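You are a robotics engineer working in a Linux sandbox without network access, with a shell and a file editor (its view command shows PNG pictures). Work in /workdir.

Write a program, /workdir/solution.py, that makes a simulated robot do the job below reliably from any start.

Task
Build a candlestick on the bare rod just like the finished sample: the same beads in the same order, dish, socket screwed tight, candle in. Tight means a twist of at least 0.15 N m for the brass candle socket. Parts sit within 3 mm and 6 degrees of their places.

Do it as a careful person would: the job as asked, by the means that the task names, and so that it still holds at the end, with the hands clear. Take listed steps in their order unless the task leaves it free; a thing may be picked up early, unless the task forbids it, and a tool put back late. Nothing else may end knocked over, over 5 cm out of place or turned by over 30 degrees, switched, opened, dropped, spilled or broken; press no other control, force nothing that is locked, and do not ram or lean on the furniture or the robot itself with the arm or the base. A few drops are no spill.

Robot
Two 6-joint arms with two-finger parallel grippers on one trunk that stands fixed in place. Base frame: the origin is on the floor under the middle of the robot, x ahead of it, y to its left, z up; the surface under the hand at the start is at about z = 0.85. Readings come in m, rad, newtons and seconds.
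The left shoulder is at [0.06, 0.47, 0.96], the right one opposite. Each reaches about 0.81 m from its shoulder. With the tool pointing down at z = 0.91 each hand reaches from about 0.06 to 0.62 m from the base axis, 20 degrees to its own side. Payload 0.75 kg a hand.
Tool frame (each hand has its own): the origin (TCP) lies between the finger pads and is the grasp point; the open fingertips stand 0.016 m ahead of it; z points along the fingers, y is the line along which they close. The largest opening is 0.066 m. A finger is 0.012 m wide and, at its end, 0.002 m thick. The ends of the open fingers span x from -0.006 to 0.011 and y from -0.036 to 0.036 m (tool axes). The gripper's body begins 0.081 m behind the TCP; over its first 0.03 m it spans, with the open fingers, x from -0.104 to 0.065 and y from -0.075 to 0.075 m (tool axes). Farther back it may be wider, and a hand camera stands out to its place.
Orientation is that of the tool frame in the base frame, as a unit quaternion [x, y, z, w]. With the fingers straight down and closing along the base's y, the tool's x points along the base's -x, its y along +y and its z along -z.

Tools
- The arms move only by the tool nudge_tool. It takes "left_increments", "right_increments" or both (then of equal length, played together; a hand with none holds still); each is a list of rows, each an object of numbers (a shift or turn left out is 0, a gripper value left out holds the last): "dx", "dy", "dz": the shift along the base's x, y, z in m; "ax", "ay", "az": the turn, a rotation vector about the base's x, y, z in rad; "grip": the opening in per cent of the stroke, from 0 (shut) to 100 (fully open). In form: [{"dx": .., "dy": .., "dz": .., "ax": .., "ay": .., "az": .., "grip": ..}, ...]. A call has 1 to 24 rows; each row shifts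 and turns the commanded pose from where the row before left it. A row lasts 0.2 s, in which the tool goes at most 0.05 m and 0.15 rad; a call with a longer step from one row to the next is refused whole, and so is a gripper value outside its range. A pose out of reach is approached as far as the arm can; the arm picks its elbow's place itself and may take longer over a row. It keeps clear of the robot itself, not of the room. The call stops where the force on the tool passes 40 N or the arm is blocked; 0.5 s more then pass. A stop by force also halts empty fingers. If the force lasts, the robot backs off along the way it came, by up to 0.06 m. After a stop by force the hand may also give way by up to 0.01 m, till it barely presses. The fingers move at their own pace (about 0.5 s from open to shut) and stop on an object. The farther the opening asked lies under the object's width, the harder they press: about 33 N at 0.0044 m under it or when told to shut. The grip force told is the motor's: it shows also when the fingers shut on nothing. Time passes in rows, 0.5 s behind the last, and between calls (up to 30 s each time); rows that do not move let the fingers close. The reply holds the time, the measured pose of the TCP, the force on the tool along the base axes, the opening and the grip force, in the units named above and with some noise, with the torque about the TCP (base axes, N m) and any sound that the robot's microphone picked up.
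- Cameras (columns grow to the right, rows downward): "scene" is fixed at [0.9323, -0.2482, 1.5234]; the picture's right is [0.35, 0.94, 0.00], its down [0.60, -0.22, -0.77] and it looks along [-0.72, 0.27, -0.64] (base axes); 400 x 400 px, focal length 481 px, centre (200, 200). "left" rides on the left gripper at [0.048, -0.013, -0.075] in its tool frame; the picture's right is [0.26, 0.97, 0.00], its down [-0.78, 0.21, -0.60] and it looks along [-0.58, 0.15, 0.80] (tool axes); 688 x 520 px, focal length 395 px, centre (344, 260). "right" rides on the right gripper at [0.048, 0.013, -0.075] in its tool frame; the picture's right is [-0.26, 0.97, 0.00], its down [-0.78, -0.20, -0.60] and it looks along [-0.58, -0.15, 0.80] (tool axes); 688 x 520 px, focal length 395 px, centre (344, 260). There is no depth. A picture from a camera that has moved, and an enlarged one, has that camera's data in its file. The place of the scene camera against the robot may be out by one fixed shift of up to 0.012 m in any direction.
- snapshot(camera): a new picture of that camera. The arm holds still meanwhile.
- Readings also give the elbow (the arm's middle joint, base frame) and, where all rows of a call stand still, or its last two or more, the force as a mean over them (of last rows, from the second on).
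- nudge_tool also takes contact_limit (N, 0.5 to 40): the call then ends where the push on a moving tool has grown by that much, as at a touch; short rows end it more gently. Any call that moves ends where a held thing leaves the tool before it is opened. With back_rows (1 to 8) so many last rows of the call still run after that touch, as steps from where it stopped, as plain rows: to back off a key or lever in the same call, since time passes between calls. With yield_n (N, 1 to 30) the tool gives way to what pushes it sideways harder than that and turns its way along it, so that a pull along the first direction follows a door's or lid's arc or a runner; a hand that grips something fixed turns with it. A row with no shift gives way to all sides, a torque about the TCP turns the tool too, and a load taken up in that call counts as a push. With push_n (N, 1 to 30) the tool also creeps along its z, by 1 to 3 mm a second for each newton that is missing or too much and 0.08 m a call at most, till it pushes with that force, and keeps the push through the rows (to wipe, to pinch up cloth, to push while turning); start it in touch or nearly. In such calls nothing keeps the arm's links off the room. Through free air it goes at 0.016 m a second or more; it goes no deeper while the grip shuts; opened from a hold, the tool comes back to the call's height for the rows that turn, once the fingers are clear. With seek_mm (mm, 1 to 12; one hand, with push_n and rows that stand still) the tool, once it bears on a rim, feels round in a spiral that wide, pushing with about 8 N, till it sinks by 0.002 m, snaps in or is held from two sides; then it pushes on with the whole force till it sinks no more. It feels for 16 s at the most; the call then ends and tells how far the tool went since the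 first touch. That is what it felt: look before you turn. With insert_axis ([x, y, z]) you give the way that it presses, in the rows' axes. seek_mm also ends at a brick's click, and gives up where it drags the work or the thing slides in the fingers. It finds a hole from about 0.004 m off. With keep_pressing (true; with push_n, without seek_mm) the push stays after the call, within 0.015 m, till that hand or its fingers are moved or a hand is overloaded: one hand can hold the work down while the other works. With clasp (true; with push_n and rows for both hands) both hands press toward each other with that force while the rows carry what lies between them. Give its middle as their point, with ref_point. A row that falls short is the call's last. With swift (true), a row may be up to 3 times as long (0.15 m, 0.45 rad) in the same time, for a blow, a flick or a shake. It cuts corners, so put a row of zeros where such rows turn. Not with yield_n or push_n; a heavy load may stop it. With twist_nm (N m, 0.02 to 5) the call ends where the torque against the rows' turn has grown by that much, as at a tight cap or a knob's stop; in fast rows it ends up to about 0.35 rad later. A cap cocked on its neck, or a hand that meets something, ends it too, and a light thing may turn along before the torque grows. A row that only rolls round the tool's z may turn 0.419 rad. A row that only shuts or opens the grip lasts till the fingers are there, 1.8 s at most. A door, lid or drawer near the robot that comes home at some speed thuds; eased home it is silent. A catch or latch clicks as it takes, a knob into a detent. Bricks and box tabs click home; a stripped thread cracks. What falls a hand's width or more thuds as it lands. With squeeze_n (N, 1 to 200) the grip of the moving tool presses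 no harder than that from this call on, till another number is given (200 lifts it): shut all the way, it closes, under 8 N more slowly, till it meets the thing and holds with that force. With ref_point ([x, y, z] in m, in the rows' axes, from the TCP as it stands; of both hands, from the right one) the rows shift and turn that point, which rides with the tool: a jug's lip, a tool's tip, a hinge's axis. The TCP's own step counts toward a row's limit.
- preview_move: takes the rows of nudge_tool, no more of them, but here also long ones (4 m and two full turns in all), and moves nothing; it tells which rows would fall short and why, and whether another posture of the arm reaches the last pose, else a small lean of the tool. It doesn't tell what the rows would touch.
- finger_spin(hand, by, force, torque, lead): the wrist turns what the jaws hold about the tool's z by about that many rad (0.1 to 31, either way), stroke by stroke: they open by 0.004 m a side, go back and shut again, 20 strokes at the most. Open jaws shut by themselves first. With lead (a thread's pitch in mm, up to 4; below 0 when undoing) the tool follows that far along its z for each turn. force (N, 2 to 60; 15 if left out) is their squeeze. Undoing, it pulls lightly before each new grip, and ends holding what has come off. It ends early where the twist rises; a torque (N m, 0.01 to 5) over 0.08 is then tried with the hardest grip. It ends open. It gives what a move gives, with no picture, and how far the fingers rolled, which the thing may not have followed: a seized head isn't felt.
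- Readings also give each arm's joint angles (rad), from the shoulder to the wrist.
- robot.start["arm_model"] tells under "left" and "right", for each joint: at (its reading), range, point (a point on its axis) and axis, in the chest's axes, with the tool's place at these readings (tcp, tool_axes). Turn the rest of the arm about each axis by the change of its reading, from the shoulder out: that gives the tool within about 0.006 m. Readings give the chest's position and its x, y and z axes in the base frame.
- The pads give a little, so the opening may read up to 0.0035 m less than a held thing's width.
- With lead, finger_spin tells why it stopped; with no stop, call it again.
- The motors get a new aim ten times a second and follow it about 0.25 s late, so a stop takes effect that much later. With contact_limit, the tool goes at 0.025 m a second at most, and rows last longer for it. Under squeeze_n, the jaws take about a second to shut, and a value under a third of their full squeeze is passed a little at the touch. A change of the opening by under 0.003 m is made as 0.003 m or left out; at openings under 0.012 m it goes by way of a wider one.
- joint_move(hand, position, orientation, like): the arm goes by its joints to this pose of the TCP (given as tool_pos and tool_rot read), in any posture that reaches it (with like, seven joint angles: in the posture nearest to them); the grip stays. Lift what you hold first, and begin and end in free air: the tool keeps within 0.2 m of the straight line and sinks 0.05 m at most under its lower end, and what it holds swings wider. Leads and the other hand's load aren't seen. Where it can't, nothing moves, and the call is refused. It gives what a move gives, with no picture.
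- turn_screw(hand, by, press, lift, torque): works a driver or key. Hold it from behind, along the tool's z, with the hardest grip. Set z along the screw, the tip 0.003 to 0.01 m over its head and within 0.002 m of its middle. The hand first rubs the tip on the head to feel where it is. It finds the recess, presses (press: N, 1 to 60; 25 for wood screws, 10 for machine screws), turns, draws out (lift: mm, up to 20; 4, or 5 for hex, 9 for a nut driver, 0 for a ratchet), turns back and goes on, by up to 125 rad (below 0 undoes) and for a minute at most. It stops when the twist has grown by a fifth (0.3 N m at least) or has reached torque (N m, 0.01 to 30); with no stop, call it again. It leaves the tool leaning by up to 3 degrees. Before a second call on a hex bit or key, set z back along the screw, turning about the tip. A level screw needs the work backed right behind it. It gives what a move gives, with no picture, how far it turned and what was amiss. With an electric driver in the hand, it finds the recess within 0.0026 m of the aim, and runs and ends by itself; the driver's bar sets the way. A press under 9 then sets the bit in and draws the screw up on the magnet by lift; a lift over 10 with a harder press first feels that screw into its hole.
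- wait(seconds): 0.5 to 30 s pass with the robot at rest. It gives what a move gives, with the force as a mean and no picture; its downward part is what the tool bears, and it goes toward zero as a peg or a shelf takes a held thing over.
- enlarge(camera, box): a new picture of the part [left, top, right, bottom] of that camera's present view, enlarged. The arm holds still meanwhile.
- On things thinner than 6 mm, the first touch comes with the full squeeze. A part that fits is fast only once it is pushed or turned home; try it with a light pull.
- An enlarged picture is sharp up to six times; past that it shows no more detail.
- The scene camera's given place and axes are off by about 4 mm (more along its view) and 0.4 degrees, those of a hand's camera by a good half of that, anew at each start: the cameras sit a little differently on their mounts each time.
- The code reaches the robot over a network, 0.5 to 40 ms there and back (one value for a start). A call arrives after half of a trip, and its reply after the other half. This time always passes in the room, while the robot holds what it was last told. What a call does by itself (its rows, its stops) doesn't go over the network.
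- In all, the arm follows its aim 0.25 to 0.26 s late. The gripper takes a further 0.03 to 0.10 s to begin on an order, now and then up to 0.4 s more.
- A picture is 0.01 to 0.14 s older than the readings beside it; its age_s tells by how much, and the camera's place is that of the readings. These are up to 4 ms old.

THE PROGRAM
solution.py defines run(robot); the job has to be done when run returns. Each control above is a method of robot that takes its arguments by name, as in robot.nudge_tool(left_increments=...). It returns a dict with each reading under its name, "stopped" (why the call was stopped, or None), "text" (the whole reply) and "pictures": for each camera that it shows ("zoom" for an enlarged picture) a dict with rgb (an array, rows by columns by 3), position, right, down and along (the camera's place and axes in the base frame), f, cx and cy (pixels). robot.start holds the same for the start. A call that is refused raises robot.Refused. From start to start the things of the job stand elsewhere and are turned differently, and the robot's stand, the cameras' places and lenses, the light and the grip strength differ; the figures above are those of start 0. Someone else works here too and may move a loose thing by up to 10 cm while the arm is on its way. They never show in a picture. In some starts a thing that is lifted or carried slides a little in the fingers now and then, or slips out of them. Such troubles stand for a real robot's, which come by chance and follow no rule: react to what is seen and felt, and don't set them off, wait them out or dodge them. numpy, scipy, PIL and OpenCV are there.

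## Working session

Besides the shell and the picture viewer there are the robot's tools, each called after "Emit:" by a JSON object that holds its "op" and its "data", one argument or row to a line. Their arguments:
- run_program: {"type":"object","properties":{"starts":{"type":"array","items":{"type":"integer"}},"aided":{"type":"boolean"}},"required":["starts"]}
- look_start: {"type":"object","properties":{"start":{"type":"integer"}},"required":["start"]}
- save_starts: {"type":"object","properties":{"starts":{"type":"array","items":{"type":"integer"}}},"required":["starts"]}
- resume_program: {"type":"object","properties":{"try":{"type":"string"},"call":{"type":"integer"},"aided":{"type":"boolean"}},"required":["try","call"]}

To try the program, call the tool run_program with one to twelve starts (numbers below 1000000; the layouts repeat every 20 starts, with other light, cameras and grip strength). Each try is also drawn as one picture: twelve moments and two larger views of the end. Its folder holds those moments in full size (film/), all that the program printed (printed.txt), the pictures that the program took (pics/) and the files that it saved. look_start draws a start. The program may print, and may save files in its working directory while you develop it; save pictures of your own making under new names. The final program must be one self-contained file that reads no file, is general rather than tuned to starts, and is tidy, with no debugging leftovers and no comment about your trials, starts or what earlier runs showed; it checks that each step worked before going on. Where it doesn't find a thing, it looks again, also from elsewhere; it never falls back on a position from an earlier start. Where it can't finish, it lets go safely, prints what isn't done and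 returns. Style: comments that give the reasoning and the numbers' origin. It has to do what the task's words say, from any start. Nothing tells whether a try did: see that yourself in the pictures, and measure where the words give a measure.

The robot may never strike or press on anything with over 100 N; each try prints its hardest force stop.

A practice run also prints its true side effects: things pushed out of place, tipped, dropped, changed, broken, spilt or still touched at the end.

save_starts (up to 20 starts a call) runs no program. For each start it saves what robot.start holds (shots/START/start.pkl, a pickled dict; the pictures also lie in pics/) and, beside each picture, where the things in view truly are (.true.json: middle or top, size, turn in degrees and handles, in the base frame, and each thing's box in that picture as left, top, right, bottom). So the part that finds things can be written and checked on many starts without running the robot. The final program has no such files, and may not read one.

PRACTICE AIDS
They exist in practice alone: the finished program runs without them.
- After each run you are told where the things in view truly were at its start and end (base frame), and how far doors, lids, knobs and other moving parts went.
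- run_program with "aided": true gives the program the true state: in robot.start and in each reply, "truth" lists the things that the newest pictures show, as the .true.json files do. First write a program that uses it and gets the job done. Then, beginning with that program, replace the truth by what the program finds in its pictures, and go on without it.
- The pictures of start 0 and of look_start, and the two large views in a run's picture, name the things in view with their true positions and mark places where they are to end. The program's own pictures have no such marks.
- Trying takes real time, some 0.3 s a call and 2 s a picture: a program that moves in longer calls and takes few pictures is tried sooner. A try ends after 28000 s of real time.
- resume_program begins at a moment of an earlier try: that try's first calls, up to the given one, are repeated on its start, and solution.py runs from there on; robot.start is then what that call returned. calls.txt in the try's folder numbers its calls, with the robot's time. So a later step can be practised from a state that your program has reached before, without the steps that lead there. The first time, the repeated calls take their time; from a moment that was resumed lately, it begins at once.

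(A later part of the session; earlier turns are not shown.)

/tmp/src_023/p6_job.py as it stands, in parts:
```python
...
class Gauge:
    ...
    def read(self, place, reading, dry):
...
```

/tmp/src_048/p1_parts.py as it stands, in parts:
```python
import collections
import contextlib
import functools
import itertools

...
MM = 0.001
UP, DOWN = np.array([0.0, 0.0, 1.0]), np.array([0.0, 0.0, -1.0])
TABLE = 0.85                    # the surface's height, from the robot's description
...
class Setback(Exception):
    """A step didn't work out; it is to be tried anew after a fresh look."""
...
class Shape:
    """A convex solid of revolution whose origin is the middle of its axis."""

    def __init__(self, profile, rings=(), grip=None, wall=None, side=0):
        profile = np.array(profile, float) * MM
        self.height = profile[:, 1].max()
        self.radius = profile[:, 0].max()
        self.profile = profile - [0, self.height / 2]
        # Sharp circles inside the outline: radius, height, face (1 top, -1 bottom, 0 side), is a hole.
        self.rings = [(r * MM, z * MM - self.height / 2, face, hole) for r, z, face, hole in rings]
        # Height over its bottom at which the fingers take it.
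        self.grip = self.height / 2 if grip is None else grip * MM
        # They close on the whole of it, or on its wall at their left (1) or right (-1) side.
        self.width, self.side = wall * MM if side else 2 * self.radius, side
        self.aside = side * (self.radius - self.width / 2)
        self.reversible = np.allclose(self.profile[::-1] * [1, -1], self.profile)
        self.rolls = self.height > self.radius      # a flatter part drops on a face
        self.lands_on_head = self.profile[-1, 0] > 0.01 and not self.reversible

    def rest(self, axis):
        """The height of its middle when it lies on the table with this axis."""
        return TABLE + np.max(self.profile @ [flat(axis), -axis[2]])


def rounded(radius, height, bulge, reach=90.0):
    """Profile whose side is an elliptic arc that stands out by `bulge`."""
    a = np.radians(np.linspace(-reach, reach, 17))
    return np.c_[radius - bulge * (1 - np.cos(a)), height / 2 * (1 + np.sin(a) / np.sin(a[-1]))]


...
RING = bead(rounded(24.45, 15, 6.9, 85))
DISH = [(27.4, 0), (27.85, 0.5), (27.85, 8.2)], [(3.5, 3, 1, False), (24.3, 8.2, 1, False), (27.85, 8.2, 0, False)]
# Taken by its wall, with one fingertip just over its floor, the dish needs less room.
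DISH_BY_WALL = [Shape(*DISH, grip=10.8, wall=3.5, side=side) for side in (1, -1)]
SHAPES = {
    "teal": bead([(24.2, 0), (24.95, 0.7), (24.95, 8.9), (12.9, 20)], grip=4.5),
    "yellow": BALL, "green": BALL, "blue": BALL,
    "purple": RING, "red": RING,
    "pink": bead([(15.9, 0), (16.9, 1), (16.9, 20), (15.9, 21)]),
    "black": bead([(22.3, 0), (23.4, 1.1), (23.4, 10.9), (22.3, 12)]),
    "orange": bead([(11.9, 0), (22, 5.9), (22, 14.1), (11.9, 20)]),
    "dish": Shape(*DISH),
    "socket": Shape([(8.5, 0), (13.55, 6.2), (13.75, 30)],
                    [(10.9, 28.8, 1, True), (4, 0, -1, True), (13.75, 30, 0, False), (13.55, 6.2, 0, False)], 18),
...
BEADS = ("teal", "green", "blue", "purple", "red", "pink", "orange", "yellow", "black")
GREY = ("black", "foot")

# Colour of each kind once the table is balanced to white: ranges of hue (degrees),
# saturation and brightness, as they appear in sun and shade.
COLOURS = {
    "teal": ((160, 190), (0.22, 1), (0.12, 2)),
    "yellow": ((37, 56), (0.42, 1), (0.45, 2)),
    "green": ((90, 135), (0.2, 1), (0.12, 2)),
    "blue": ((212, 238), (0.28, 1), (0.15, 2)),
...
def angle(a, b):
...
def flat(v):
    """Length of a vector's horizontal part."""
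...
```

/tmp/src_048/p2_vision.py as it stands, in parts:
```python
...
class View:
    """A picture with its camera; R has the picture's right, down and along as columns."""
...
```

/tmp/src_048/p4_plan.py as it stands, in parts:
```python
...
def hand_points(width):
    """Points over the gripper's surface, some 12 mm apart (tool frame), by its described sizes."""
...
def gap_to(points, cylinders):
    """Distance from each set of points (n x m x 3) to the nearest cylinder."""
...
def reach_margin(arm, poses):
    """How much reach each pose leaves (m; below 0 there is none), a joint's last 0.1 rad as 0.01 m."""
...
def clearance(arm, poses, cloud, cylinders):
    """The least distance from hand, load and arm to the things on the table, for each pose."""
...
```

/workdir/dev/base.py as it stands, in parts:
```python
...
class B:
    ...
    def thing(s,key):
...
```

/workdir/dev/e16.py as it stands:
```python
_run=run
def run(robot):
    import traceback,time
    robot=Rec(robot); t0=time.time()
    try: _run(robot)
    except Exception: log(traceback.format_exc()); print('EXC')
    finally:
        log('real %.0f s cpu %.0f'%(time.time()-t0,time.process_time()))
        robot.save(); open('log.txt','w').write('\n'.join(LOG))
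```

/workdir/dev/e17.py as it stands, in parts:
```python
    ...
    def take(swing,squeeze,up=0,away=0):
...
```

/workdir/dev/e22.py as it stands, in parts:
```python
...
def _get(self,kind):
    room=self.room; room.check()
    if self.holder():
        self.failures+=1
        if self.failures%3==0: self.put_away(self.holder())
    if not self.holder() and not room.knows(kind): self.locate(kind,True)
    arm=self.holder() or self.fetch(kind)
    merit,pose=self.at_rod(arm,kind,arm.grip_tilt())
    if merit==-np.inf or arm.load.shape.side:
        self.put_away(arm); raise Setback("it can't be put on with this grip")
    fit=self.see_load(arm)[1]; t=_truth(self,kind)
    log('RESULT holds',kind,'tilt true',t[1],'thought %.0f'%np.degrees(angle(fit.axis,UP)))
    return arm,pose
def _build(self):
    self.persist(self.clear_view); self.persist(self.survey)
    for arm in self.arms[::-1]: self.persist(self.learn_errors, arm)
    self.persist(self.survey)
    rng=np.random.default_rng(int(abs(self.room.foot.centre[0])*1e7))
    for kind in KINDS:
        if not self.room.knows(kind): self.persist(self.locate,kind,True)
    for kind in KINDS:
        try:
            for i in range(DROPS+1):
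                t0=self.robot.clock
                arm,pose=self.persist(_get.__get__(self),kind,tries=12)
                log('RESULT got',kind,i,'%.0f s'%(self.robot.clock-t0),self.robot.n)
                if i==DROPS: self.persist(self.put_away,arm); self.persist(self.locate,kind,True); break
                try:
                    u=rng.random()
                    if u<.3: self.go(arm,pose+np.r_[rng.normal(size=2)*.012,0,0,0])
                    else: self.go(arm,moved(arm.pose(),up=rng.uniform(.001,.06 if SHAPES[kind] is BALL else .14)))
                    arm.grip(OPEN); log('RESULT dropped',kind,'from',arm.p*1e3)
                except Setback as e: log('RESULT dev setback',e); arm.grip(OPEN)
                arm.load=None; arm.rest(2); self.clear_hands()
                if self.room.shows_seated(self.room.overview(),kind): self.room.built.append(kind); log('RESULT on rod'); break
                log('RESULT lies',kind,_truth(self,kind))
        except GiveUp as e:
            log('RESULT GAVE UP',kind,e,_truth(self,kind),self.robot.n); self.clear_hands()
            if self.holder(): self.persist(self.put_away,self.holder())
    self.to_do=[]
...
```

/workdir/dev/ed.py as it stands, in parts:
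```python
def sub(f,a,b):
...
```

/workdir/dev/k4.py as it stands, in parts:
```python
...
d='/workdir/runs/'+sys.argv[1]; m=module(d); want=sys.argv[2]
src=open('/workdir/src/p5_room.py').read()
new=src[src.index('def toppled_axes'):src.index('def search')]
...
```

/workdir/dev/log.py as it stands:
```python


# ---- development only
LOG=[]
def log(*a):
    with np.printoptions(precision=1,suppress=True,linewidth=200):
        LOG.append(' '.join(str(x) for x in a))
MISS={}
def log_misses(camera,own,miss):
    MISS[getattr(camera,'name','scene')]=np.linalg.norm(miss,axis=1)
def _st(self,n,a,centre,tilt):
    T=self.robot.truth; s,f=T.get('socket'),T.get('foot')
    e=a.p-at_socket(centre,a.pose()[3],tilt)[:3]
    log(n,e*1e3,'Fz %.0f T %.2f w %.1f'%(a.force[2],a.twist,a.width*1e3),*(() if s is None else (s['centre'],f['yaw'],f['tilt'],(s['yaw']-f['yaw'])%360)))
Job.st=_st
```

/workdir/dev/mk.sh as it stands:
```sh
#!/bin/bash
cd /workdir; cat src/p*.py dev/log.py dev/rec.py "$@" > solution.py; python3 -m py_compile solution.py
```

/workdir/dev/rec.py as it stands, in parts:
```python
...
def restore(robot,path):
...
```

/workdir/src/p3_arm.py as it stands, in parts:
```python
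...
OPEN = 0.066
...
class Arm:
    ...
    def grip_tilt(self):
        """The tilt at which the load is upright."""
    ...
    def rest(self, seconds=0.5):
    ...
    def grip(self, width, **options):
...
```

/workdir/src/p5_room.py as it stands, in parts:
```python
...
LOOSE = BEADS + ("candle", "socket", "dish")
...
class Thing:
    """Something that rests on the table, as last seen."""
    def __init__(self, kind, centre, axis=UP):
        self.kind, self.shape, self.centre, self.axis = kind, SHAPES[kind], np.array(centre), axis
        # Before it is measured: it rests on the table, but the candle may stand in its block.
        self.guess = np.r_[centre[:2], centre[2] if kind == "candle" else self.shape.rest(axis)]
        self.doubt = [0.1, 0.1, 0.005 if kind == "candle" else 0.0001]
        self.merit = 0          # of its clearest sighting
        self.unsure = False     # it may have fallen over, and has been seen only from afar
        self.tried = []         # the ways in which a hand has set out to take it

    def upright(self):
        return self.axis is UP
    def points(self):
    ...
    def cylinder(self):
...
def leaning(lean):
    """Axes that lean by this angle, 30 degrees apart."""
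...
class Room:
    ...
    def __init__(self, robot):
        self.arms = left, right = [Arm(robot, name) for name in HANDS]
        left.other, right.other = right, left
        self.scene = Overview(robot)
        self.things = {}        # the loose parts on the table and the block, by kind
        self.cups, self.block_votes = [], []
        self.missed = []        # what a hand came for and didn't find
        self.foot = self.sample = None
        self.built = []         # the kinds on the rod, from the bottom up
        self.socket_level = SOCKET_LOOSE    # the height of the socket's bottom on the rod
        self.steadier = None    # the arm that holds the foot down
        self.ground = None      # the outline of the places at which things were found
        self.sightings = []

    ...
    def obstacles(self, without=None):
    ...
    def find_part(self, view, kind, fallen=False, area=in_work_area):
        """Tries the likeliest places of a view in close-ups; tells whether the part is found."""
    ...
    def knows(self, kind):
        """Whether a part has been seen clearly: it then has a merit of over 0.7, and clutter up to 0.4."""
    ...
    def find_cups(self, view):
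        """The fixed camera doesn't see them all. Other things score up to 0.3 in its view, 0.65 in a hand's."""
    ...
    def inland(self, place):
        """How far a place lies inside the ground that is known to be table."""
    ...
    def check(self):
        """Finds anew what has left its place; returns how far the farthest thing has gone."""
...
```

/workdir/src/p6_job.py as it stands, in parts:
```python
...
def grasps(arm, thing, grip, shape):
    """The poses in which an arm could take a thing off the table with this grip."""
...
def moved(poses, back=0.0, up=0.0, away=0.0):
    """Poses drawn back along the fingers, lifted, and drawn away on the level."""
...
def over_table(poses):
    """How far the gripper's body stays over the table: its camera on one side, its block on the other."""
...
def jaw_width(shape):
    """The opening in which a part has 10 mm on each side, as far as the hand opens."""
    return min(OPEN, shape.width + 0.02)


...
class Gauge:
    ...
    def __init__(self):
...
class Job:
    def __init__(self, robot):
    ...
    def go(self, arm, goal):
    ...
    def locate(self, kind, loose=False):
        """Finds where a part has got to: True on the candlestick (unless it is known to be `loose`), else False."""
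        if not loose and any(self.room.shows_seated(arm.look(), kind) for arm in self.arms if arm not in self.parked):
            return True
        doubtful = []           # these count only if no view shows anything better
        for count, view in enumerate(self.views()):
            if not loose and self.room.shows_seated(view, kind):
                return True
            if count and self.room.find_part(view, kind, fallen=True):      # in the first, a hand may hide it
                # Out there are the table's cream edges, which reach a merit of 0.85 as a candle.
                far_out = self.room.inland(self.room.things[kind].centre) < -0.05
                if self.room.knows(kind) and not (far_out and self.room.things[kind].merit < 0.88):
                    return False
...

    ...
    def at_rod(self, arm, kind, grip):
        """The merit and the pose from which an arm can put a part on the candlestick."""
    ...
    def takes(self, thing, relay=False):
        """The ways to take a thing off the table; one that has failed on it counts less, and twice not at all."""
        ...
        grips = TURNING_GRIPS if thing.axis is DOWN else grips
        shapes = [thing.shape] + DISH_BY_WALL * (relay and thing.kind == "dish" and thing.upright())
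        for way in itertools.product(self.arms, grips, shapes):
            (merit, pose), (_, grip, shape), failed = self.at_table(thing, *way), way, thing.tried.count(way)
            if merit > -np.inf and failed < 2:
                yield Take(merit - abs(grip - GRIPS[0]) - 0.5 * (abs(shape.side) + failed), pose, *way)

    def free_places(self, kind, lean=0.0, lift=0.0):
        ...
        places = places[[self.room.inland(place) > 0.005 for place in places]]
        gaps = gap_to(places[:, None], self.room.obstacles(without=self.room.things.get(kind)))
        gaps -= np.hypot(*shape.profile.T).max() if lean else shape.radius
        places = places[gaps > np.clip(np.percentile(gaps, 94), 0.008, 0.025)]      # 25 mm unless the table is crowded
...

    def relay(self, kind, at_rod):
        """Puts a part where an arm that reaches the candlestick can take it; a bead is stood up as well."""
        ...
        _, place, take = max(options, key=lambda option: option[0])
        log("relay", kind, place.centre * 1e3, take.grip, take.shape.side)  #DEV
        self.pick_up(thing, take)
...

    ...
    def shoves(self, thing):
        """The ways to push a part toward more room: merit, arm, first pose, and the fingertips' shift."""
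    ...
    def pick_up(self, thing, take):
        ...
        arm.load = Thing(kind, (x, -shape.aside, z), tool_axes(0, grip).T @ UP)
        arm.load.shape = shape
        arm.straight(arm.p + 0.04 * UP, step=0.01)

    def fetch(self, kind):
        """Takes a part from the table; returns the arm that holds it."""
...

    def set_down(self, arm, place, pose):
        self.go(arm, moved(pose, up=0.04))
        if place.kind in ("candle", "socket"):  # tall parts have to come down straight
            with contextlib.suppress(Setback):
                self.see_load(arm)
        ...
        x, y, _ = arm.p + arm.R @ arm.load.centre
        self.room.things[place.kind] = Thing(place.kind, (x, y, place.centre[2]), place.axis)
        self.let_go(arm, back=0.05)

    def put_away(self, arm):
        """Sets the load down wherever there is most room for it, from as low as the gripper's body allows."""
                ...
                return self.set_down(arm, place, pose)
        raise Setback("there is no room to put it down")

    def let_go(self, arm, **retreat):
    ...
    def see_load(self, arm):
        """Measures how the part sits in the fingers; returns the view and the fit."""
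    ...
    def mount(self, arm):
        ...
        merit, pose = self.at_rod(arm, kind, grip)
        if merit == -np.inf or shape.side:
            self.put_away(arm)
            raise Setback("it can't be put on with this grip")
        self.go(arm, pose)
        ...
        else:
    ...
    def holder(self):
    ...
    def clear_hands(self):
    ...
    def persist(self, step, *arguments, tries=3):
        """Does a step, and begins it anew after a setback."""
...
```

```bash
cd /workdir && cat > dev/k35.py <<'P'
exec(open('/workdir/dev/replay.py').read().split("if __name__")[0])
import itertools
src=''.join(open(f).read()+'\n' for f in sorted(glob.glob('/workdir/src/p*.py'))+['/workdir/dev/log.py','/workdir/dev/rec.py'])
m=types.ModuleType('sol'); sys.modules['sol']=m; exec(compile(src,'src','exec'),m.__dict__)
class R:
    start=None; Refused=Exception; truth={}; n=0
def load(s): return m.restore(R(),'/workdir/ckpt_sh%d.pkl'%s)
if __name__=='__main__':
  for s,kind in ((3,'candle'),(6,'candle'),(12,'dish')):
    job=load(s); room=job.room; t=room.things[kind]; obs=room.obstacles(without=t)
    print('==',s,t.centre*1e3,t.axis*100,'own gap',m.gap_to(t.points()[None],obs)*1e3,'inland',room.inland(t.centre))
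    for o in obs:
        if np.hypot(*(np.array(o[:2])-t.centre[:2]))<.11: print('   near',np.array(o)*1e3)
    if kind=='candle':
      for arm in job.arms:
        for g in m.GRIPS+m.TOPPLED_GRIPS:
            P=m.grasps(arm,t,g,t.shape); P=P[m.over_table(P)>.013]
            for p in P:
                st=np.array([m.moved(p,back=b) for b in (0,.015,.03,.05)]+[m.moved(p,up=.04)])
                r=m.reach_margin(arm,st).min()
                if r>0: print('  ',arm.name,g,p[3:]*100,'reach %.0f'%(r*1e3),m.clearance(arm,st,m.hand_points(m.jaw_width(t.shape)),obs)*1e3)
    print('  takes',[(round(k.merit,2),k.arm.name,k.grip) for k in job.takes(t,True)])
    for way in m.leaning(np.pi/2):
        gaps=m.gap_to(t.points()+np.linspace(0,m.SHOVE,6)[:,None,None]*way,obs)
        print('  way',way[:2]*10,gaps*1e3,'inland %.0f'%(room.inland(t.centre+m.SHOVE*way)*1e3))
    print('  shoves',[(round(x[0],2),x[1].name,x[3][:2]*1e3) for x in job.shoves(t) if x[0]>-9])
P
OMP_NUM_THREADS=1 timeout 550 python3 dev/k35.py
```

```text
== 3 [ 498.2 -278.4  860.4] [ 30.9 -95.1  -0.1] own gap [7.4] inland 0.04891008876948707
   near [ 475.8 -380.9   15.5  876. ]
   near [ 456.8 -180.5   15.5  876. ]
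   near [ 538.4 -271.2   30.   874. ]
   near [ 450.5 -300.3   27.9  858.2]
   right 1.1 [-125.7  -47.2] reach 67 [-15.3  -8.7   4.7  22.5  17.9]
   right 1.25 [-125.7  -32.2] reach 70 [-14.8  -7.5   6.7  25.7  18.2]
   right 1.4 [-125.7  -17.2] reach 71 [-13.6  -6.5   8.3  28.   18.7]
   right 1.55 [-125.7   -2.2] reach 71 [-12.3  -5.7   9.3  29.3  19.3]
   right 1.9 [-125.7   32.8] reach 66 [-12.2  -7.7   6.5  25.4  18.1]
   right 2.2 [-125.7   62.8] reach 57 [-12.4  -7.2   1.9  20.4  17.7]
   right -1.0 [188.5  57.2] reach 66 [-15.4  -9.7   2.9  19.7  17.7]
   right -1.3 [188.5  27.2] reach 71 [-14.3  -7.3   7.2  26.5  18.3]
  takes []
  way [10.  0.] [ 7.4  3.1  0.8  1.1  2.2 -0.6] inland 4
  way [8.7 5. ] [  7.4  -0.5  -7.6 -12.8 -15.  -16.9] inland 11
  way [5.  8.7] [  7.4  -1.5 -10.4 -17.6 -21.  -21.8] inland 27
  way [ 0. 10.] [ 7.4  0.5 -5.  -8.1 -8.2 -7.7] inland 50
  way [-5.   8.7] [7.4 4.6 4.  5.8 9.1 6.3] inland 72
  way [-8.7  5. ] [ 7.4  9.3  3.7 -1.8 -5.2 -6.4] inland 77
  way [-10.   0.] [ 7.4 10.6  2.3 -4.5 -7.4 -8.2] inland 56
  way [-8.7 -5. ] [ 7.4 12.9  7.7  4.   2.4  3.4] inland 45
  way [-5.  -8.7] [ 7.4 16.4 14.9  6.2 -1.7 -7.4] inland 45
  way [ -0. -10.] [ 7.4 15.1 14.1 10.4  4.8  0.8] inland 48
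  way [ 5.  -8.7] [ 7.4 12.   6.7 -0.4 -6.1 -9.4] inland 25
  way [ 8.7 -5. ] [  7.4   7.7   4.8  -3.9 -12.5 -19.7] inland 9
  shoves []
== 6 [497.6 -17.6 860.4] [ 92.3 -38.4  -0.1] own gap [3.3] inland 0.052071394319621996
   near [455.3 -31.3  15.5 876. ]
   near [396.5 -27.7  23.4 862. ]
   near [444.7  78.4  51.9 874. ]
   near [ 444.7   78.4    3.  1027.8]
   near [444.7  78.4  25.  874. ]
   left 2.2 [-39.4  62.8] reach 41 [-4.3 -1.7  1.7  3.7  3.8]
  takes []
  way [10.  0.] [ 3.3  6.8 12.8 20.1 28.  36.3] inland 7
  way [8.7 5. ] [ 3.3 10.1 17.9 21.3 22.7 25.1] inland 14
  way [5.  8.7] [ 3.3 12.  12.1  7.5  4.1  1.9] inland 31
  way [ 0. 10.] [  3.3  12.2   6.3  -2.  -10.2 -16.7] inland 53
  way [-5.   8.7] [  3.3  10.8   5.9  -2.6 -11.  -17.5] inland 76
  way [-8.7  5. ] [ 3.3  7.9 11.3  6.5  2.8  0.3] inland 92
  way [-10.   0.] [ 3.3  3.8  8.1 14.5  6.8 -0.6] inland 84
  way [-8.7 -5. ] [ 3.3 -0.8 -0.1  4.9  6.4 -0.9] inland 86
  way [-5.  -8.7] [ 3.3 -4.7 -9.2 -7.8 -6.9 -4.4] inland 74
  way [ -0. -10.] [  3.3  -5.4 -12.1 -11.3  -7.8  -3.6] inland 51
  way [ 5.  -8.7] [ 3.3 -2.2 -2.9  0.3  6.8 14. ] inland 29
  way [ 8.7 -5. ] [ 3.3  2.4  5.7 11.2 18.  25.6] inland 13
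  shoves []
== 12 [525.5 -51.1 854.1] [  0.   0. 100.] own gap [-35.4] inland -0.07186180732067793
   near [453.9 -17.7  24.5 865. ]
   near [555.  -48.5  38.5 933. ]
   near [542.8  46.5  38.5 933. ]
  takes []
  way [10.  0.] [-35.4 -31.2 -22.6 -14.7 -18.1 -26.3] inland -117
  way [8.7 5. ] [-35.4 -32.5 -26.4 -23.5 -26.4 -33. ] inland -111
  way [5.  8.7] [-35.4 -33.2 -33.1 -34.9 -35.5 -27.4] inland -94
  way [ 0. 10.] [-35.4 -32.8 -32.4 -27.6 -21.6 -13.7] inland -72
  way [-5.   8.7] [-35.4 -30.4 -25.5 -18.4 -10.3  -2.5] inland -49
  way [-8.7  5. ] [-35.4 -28.8 -20.1 -11.3  -9.1 -15. ] inland -33
  way [-10.   0.] [-35.4 -27.5 -18.6  -9.7  -3.5  -9.2] inland -27
  way [-8.7 -5. ] [-35.4 -26.7 -19.1 -10.8  -2.1   6.7] inland -33
  way [-5.  -8.7] [-35.4 -30.2 -23.6 -15.4  -7.3   0.5] inland -50
  way [ -0. -10.] [-35.4 -34.6 -28.6 -24.5 -17.2  -9.6] inland -72
  way [ 5.  -8.7] [-35.4 -38.2 -36.8 -33.1 -30.4 -23.1] inland -95
  way [ 8.7 -5. ] [-35.4 -33.6 -29.  -28.3 -31.5 -37.4] inland -111
  shoves []
```

```bash
cd /workdir && sed -n 1,31p src/p1_parts.py && python3 - <<'P'
import sys; sys.path.insert(0,'dev')
from ed import *
sub('p1_parts.py','''    def __init__(self, profile, rings=(), grip=None, wall=None, side=0):
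''','''    def __init__(self, profile, rings=(), grip=None):
''')
sub('p1_parts.py','''        # They close on the whole of it, or on its wall at their left (1) or right (-1) side.
        self.width, self.side = wall * MM if side else 2 * self.radius, side
        self.aside = side * (self.radius - self.width / 2)
''','''        # What they close on: its width, how far it lies to their left of the axis, and their room on each side.
        self.width, self.aside, self.play = 2 * self.radius, 0.0, 0.01
''')
sub('p1_parts.py','''        return TABLE + np.max(self.profile @ [flat(axis), -axis[2]])
''','''        return TABLE + np.max(self.profile @ [flat(axis), -axis[2]])

    def taken(self, **changes):
        """The same shape, taken in another way."""
        other = copy.copy(self)
        vars(other).update(changes)
        return other
''')
sub('p1_parts.py','''DISH = [(27.4, 0), (27.85, 0.5), (27.85, 8.2)], [(3.5, 3, 1, False), (24.3, 8.2, 1, False), (27.85, 8.2, 0, False)]
# Taken by its wall, with one fingertip just over its floor, the dish needs less room.
DISH_BY_WALL = [Shape(*DISH, grip=10.8, wall=3.5, side=side) for side in (1, -1)]
''','')
sub('p1_parts.py','''    "dish": Shape(*DISH),
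''','''    "dish": Shape([(27.4, 0), (27.85, 0.5), (27.85, 8.2)],
                  [(3.5, 3, 1, False), (24.3, 8.2, 1, False), (27.85, 8.2, 0, False)]),
''')
sub('p1_parts.py','''GREY = ("black", "foot")
''','''GREY = ("black", "foot")

# To get a part out from among other things, the fingers open no wider than twice the arm's error,
# and take the candle near an end, or the dish by its wall with one fingertip just over its floor.
CRAMPED = {kind: [shape.taken(play=0.004)] for kind, shape in SHAPES.items()}
CRAMPED["candle"] += [SHAPES["candle"].taken(play=0.004, grip=grip) for grip in (0.012, 0.062)]
CRAMPED["dish"] += [SHAPES["dish"].taken(grip=0.0108, width=0.0035, aside=aside) for aside in (0.0261, -0.0261)]
''')
sub('p1_parts.py','import contextlib\n','import contextlib\nimport copy\n')
sub('p6_job.py','''    """The opening in which a part has 10 mm on each side, as far as the hand opens."""
    return min(OPEN, shape.width + 0.02)''','''    """The opening that leaves a part its room on each side, as far as the hand opens."""
    return min(OPEN, shape.width + 2 * shape.play)''')
sub('p6_job.py','''        shapes = [thing.shape] + DISH_BY_WALL * (relay and thing.kind == "dish" and thing.upright())
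''','''        shapes = [thing.shape] + [shape for shape in CRAMPED[thing.kind] * relay if thing.upright() or not shape.aside]
''')
sub('p6_job.py','0.5 * (abs(shape.side) + failed)','0.5 * ((shape is not thing.shape) + failed)')
sub('p6_job.py','take.grip, take.shape.side)  #DEV','take.grip, take.shape.aside, take.shape.play, take.shape.grip)  #DEV')
sub('p6_job.py','if merit == -np.inf or shape.side:','if merit == -np.inf or shape is not SHAPES[kind]:')
# put back where it came from
sub('p6_job.py','''        arm.load.shape = shape
''','''        arm.load.shape, arm.load.origin = shape, (thing, goal)
''')
sub('p5_room.py','''        self.tried = []         # the ways in which a hand has set out to take it
''','''        self.tried = []         # the ways in which a hand has set out to take it
        self.origin = None      # once it is held: how it lay, and the pose in which it was taken
''')
sub('p6_job.py','''        raise Setback("there is no room to put it down")
''','''        self.set_down(arm, *load.origin)        # there is room only where it came from
''')
# not the same place twice
sub('p5_room.py','''        self.missed = []        # what a hand came for and didn't find
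''','''        self.missed = []        # what a hand came for and didn't find
        self.bad_places = []    # cylinders in which a part has failed to be set down
''')
sub('p6_job.py','''        gaps = gap_to(places[:, None], self.room.obstacles(without=self.room.things.get(kind)))
''','''        gaps = gap_to(places[:, None], self.room.obstacles(without=self.room.things.get(kind)) + self.room.bad_places)
''')
sub('p6_job.py','''    def set_down(self, arm, place, pose):
        self.go(arm, moved(pose, up=0.04))
''','''    def set_down(self, arm, place, pose):
        self.room.bad_places.append(place.cylinder())       # till it has worked
        self.go(arm, moved(pose, up=0.04))
''')
sub('p6_job.py','''        self.room.things[place.kind] = Thing(place.kind, (x, y, place.centre[2]), place.axis)
''','''        self.room.things[place.kind] = Thing(place.kind, (x, y, place.centre[2]), place.axis)
        self.room.bad_places.pop()
''')
sub('p6_job.py','''            if count and self.room.find_part(view, kind, fallen=True):      # in the first, a hand may hide it
''','''            self.room.find_cups(view)           # they are light, so whatever fell may have shifted one
            if count and self.room.find_part(view, kind, fallen=True):      # in the first, a hand may hide it
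''')
P
grep -n "\.side\b\|DISH" src/*.py; sed -i 's/arm.load.shape.side/arm.load.shape is not SHAPES[kind]/' dev/e21.py dev/e22.py
cat > dev/k36.py <<'P'
exec(open('/workdir/dev/k35.py').read().split("if __name__")[0])
import time
def fix(job):
    job.room.bad_places=[]
    for t in [*job.room.things.values(),*job.room.cups,job.room.foot,job.room.sample]: t.shape=m.SHAPES[t.kind]; t.tried=[]
def pic(run,n):
    f=glob.glob('/workdir/runs/%s/pics/%s.png'%(run,n))[0]
    p=json.load(open(f[:-3]+'json')); p={k:np.array(v) if isinstance(v,list) else v for k,v in p.items()}
    p['rgb']=cv2.imread(f)[...,::-1].copy(); return p
if __name__=='__main__':
  for s,kind in ((3,'candle'),(6,'candle'),(12,'dish')):
    job=load(s); fix(job); room=job.room; t=room.things[kind]
    if s==12:
        fs=sorted(glob.glob('runs/051_start12/pics/*_scene.png')); n=os.path.basename(fs[len(fs)//3])[:-4]
        print([c.centre[:2]*1e3 for c in room.cups]); room.things.pop(kind); t0=time.time()
        room.find_cups(m.View(pic('051_start12',n),room.scene,room.scene.read)); print([c.centre[:2]*1e3 for c in room.cups],time.time()-t0); room.things[kind]=t
    t0=time.time()
    print(s,'takes',[(round(float(k.merit),2),k.arm.name,k.grip,k.shape.grip,k.shape.aside) for k in job.takes(t,True)],time.time()-t0)
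    print('  shoves',[(round(x[0],2),x[1].name,x[3][:2]*1e3) for x in job.shoves(t) if x[0]>-9])
P
OMP_NUM_THREADS=1 timeout 550 python3 dev/k36.py
```

```text
import collections
import contextlib
import functools
import itertools

import cv2
import numpy as np
from scipy.spatial.transform import Rotation

MM = 0.001
UP, DOWN = np.array([0.0, 0.0, 1.0]), np.array([0.0, 0.0, -1.0])
TABLE = 0.85                    # the surface's height, from the robot's description
HANDS = ("left", "right")


class Setback(Exception):
    """A step didn't work out; it is to be tried anew after a fresh look."""


class Lost(Setback):
    """The candlestick isn't where it was last seen."""


class GiveUp(Exception):
    """The job can't be finished."""


# ----------------------------------------------------------------------------------------
# The parts: all are solids of revolution. Sizes in mm, measured in close-up pictures.
# ----------------------------------------------------------------------------------------
Traceback (most recent call last):
  File "/workdir/dev/k36.py", line 1, in <module>
    exec(open('/workdir/dev/k35.py').read().split("if __name__")[0])
    ~~~~^^^^^^^^^^^^^^^^^^^^^^^^^^^^^^^^^^^^^^^^^^^^^^^^^^^^^^^^^^^^
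  File "<string>", line 1
    exec(open('/workdir/dev/replay.py').read().split("
                                                     ^
SyntaxError: unterminated string literal (detected at line 1)
```

```bash
cd /workdir && sed -i '1s/.*/exec(open("\/workdir\/dev\/k35.py").read().split("\\nif __name__")[0])/' dev/k36.py && OMP_NUM_THREADS=1 timeout 550 python3 dev/k36.py
```

```text
3 takes [(-1.71, 'right', 2.2, 0.012, 0.0)] 0.1584010124206543
  shoves []
6 takes [(-1.51, 'left', 2.2, 0.062, 0.0)] 0.1501452922821045
  shoves []
[array([555. , -48.5]), array([542.8,  46.5]), array([552.1, 144.4]), array([544.2, 233.4])]
[array([541.2,  47.3]), array([600.3, -50.5]), array([552.1, 144.1]), array([544.3, 233. ])] 0.27117323875427246
12 takes [(0.66, 'right', 0.6, np.float64(0.0040999999999999995), 0.0), (0.22, 'right', 0.6, np.float64(0.0040999999999999995), 0.0)] 0.054686546325683594
  shoves []
```

```bash
cd /workdir && cat dev/jumps.py; echo; cat dev/slips.py; ls -d runs/* | sed 's/_.*//' | uniq -c | tail -22 | tr '\n' ' '
```

```text
import sys,glob,pickle,numpy as np,os,re
np.set_printoptions(precision=0,suppress=True,linewidth=200)
for d in sorted(glob.glob('/workdir/runs/'+sys.argv[1]+'*')):
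    D=pickle.load(open(d+'/log.pkl','rb')); last={t['name']:(0,np.array(t['centre'])) for t in D['start'].get('truth',[]) if 'centre' in t}
    ev=[]
    tool={'left':np.zeros(3),'right':np.zeros(3)}; w={'left':1,'right':1}
    for r in D['log']:
        was=dict(w)
        for h in tool:
            if h+'_tool_pos' in r: tool[h]=np.array(r[h+'_tool_pos']); w[h]=r[h+'_grasp_force']
        for t in r.get('truth') or []:
            if 'centre' not in t or 'cup' in t['name'] or 'plate' in t['name']: continue
            c=np.array(t['centre']); n0,c0=last.get(t['name'],(0,c))
            held=any(np.linalg.norm(c-tool[h])<0.06 and max(w[h],was[h])>3 for h in tool)
            if np.linalg.norm(c-c0)>0.004 and not held and c0[2]<0.95 and (c[2]<0.87 or any(x in t['name'] for x in('foot','sample','candle'))) and not(c0[2]>0.875 and 'bead' in t['name']):
                ev.append((r['n'],'%s moved %s (last seen %d) tilt %s'%(t['name'],(c-c0)*1e3,n0,t.get('tilt'))))
            last[t['name']]=(r['n'],c)
    for l in open(d+'/log.txt'):
        if l.startswith('SETBACK'): ev.append((int(l.split()[-1]),l.strip()[:70]))
    print(os.path.basename(d))
    for n,e in sorted(ev):
        if n<int(sys.argv[2]): print('  ',n,e)

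import pickle,numpy as np,glob,sys,os
np.set_printoptions(precision=0,suppress=True)
for d in sorted(glob.glob('/workdir/runs/0[23]*')):
    if not os.path.exists(d+'/log.pkl'): continue
    if len(sys.argv)>1 and not any(a in d for a in sys.argv[1:]): continue
    L=pickle.load(open(d+'/log.pkl','rb'))['log']
    def T(r):
        t=r.get('truth') or []; t=t['things'] if isinstance(t,dict) else t
        return {x['name']:np.array(x['centre']) for x in t if 'centre' in x}
    for i,r in enumerate(L):
        if 'held thing left' in str(r.get('stopped')):
            h='left' if 'left hand' in r['stopped'] else 'right'
            j=max(k for k in range(i) if L[k].get(h+'_tool_pos') is not None)
            p0=np.array(L[j][h+'_tool_pos']); t=T(L[j])
            if not t: print(d[-14:],i,'no truth'); continue
            n=min(t,key=lambda n:np.linalg.norm(t[n]-p0))
            after=[T(x)[n] for x in L[i+1:i+8] if n in T(x)]
            p=np.array(r[h+'_tool_pos'])
            print(os.path.basename(d),i,n,'from',p0*1e3,'stop at',p*1e3,r['stopped'][11:17],'ends',after and after[-1]*1e3,'moved',after and (after[-1]-p)[:2]*1e3)
      4 runs/027       5 runs/028       6 runs/029      10 runs/030       5 runs/034       3 runs/035       3 runs/036      10 runs/037       8 runs/038       4 runs/039       5 runs/040      10 runs/041       8 runs/042      12 runs/043      12 runs/044       6 runs/045      12 runs/046      12 runs/047       2 runs/048       1 runs/049       1 runs/050      12 runs/051 
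```

```bash
cd /workdir && cat > dev/k37.py <<'P'
# which things jump early in a try (the other person), cups included
import sys,glob,pickle,numpy as np,os,collections
np.set_printoptions(precision=0,suppress=True,linewidth=200)
n=0; out=[]
for d in sorted(glob.glob('/workdir/runs/0[234]*')):
    if not os.path.exists(d+'/log.pkl'): continue
    D=pickle.load(open(d+'/log.pkl','rb'))
    if not D['start'].get('truth') or len(D['log'])<300: continue
    n+=1
    last={}; cups=[]
    for r in [D['start']]+D['log']:
        for t in r.get('truth') or []:
            if 'centre' not in t: continue
            c=np.array(t['centre'])
            if 'cup' in t['name']:
                if not any(np.linalg.norm(c-k)<0.01 for k in cups): cups.append(c)
            elif any(k in t['name'] for k in('block','sample','blue ball','red ring','foot')):
                c0=last.setdefault(t['name'],c)
                if np.linalg.norm(c-c0)>0.025: out.append((os.path.basename(d),t['name'],(c-c0)*1e3,r.get('n')))
                last[t['name']]=c
    if len(cups)>4: out.append((os.path.basename(d),'cups',np.array(cups)[:,:2].ravel()*1e3))
print(n)
for o in out: print(*o)
P
timeout 550 python3 dev/k37.py | cut -c1-150 | tail -40
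```

```text
133
022_start11 candlestick foot [-30.   5.   0.] 40
022_start6 candlestick foot [12. 27.  8.] 584
022_start6 candlestick foot [-11. -34. -12.] 589
027_start5 finished sample candlestick [-109.  135.  187.] 196
027_start5 finished sample candlestick [-21.  62.  25.] 197
028_start16 cups [600. 140. 600. -50. 590.  45. 590. 235. 664. 180. 579. 223. 581. 212. 574. 203. 589. 199. 564. 191. 571. 181. 556. 206. 563. 175.]
037_start43 candlestick foot [-57. -19.   0.] 26
042_start59 candlestick foot [ 21. -22.   0.] 44
042_start66 cups [ 640.  335.  650.   50.  640.  145.  650.  240.  912. -540.]
043_start67 candlestick foot [-30.   3.   0.] 45
043_start72 candlestick foot [ 7. 29.  0.] 35
043_start74 cups [ 590.  335.  600.  240.  590.  145.  600.   50.  862. -540.]
044_start74 cups [ 590.  335.  600.  240.  590.  145.  600.   50.  862. -540.]
045_start74 cups [ 590.  335.  600.  240.  590.  145.  600.   50.  862. -540.]
045_start83 blue ball bead [49. -7.  2.] 513
045_start83 blue ball bead [14. 22.  0.] 514
045_start87 candlestick foot [  0. -54.   0.] 45
045_start87 red ring bead [29.  8.  0.] 790
046_start119 candlestick foot [-22.  20.   0.] 28
046_start74 candlestick foot [-59. -17.   0.] 25
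```

```bash
cd /workdir && cat > dev/e23.py <<'P'
# Forces the cramped grips and the way back to the origin, then lets parts fall.
def _truth(self,kind):
    t=self.robot.truth.get(kind); return t and (np.array(t['centre'])*1e3,t['tilt'])
def _get(self,kind):
    room=self.room; room.check()
    if self.holder():
        self.failures+=1
        if self.failures%3==0: self.put_away(self.holder())
    if not self.holder() and not room.knows(kind): self.locate(kind,True)
    arm=self.holder() or self.fetch(kind)
    merit,pose=self.at_rod(arm,kind,arm.grip_tilt())
    if merit==-np.inf or arm.load.shape is not SHAPES[kind]:
        self.put_away(arm); raise Setback("it can't be put on with this grip")
    fit=self.see_load(arm)[1]; t=_truth(self,kind)
    log('RESULT holds',kind,'tilt true',t[1],'thought %.0f'%np.degrees(angle(fit.axis,UP)))
    return arm,pose
def _cramped(self,kind,i):
    takes=Job.takes
    def forced(s,thing,relay=False): return [t for t in takes(s,thing,relay) if not relay or t.shape is CRAMPED[kind][i]]
    def step():
        if self.holder(): return self.put_away(self.holder())
        if not self.room.knows(kind): self.locate(kind,True)
        if not forced(self,self.room.things[kind],True): return log('RESULT no take')
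        self.relay(kind,functools.cache(lambda arm,grip,_:self.at_rod(arm,kind,grip)[0]))
        aim=self.room.things[kind].centre*1e3; self.locate(kind,True); log('RESULT cramped',kind,i,before,'->',aim,_truth(self,kind),self.robot.n)
    Job.takes=forced; before=_truth(self,kind)
    try: self.persist(step,tries=4)
    except GiveUp as e: log('RESULT GAVE UP cramped',kind,i,e,self.robot.n)
    Job.takes=takes
def _back(self,kind):
    try:
        before=_truth(self,kind); arm,pose=self.persist(_get.__get__(self),kind,tries=8); self.go(arm,pose)
        fp=Job.free_places; Job.free_places=lambda *a: []
        try: self.persist(self.put_away,arm)
        finally: Job.free_places=fp
        self.locate(kind,True); log('RESULT back',kind,before,_truth(self,kind),self.robot.n)
    except (GiveUp,Setback) as e: log('RESULT GAVE UP back',kind,e,self.robot.n)
def _build(self):
    self.persist(self.clear_view); self.persist(self.survey)
    for arm in self.arms[::-1]: self.persist(self.learn_errors, arm)
    self.persist(self.survey)
    rng=np.random.default_rng(int(abs(self.room.foot.centre[0])*1e7))
    for kind in LOOSE:
        if not self.room.knows(kind): self.persist(self.locate,kind,True)
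    _back(self,'candle')
    _cramped(self,'candle',rng.integers(3)); _cramped(self,'dish',rng.integers(3))
    for kind in rng.choice(['teal','yellow','purple','pink','black','orange','green','socket'],2,replace=False): _cramped(self,str(kind),0)
    for kind in ('candle','socket'):
        try:
            arm,pose=self.persist(_get.__get__(self),kind,tries=12)
            self.go(arm,moved(arm.pose(),up=rng.uniform(.06,.12))); arm.grip(OPEN)
            arm.load=None; arm.rest(2); self.clear_hands(); self.persist(self.locate,kind,True); log('RESULT lies',kind,_truth(self,kind))
            for i in ((1,2) if kind=='candle' else (0,)): _cramped(self,kind,i)
            _back(self,kind)
        except (GiveUp,Setback) as e:
            log('RESULT GAVE UP',kind,e,_truth(self,kind),self.robot.n); self.clear_hands()
            if self.holder(): self.persist(self.put_away,self.holder())
    log('RESULT cups',*[cup.centre[:2]*1e3 for cup in self.room.cups],len(self.room.bad_places))
    self.to_do=[]
Job.build=_build
P
dev/mk.sh dev/e23.py dev/e16.py; python3 dev/shadow.py
```

```text
unused ['persistent_id', 'checkpoint', 'persistent_load', '__init__', 'restore', '__getattr__']
undefined {'types', 'P', 'sys', 'traceback', 'U', 'time'}
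```

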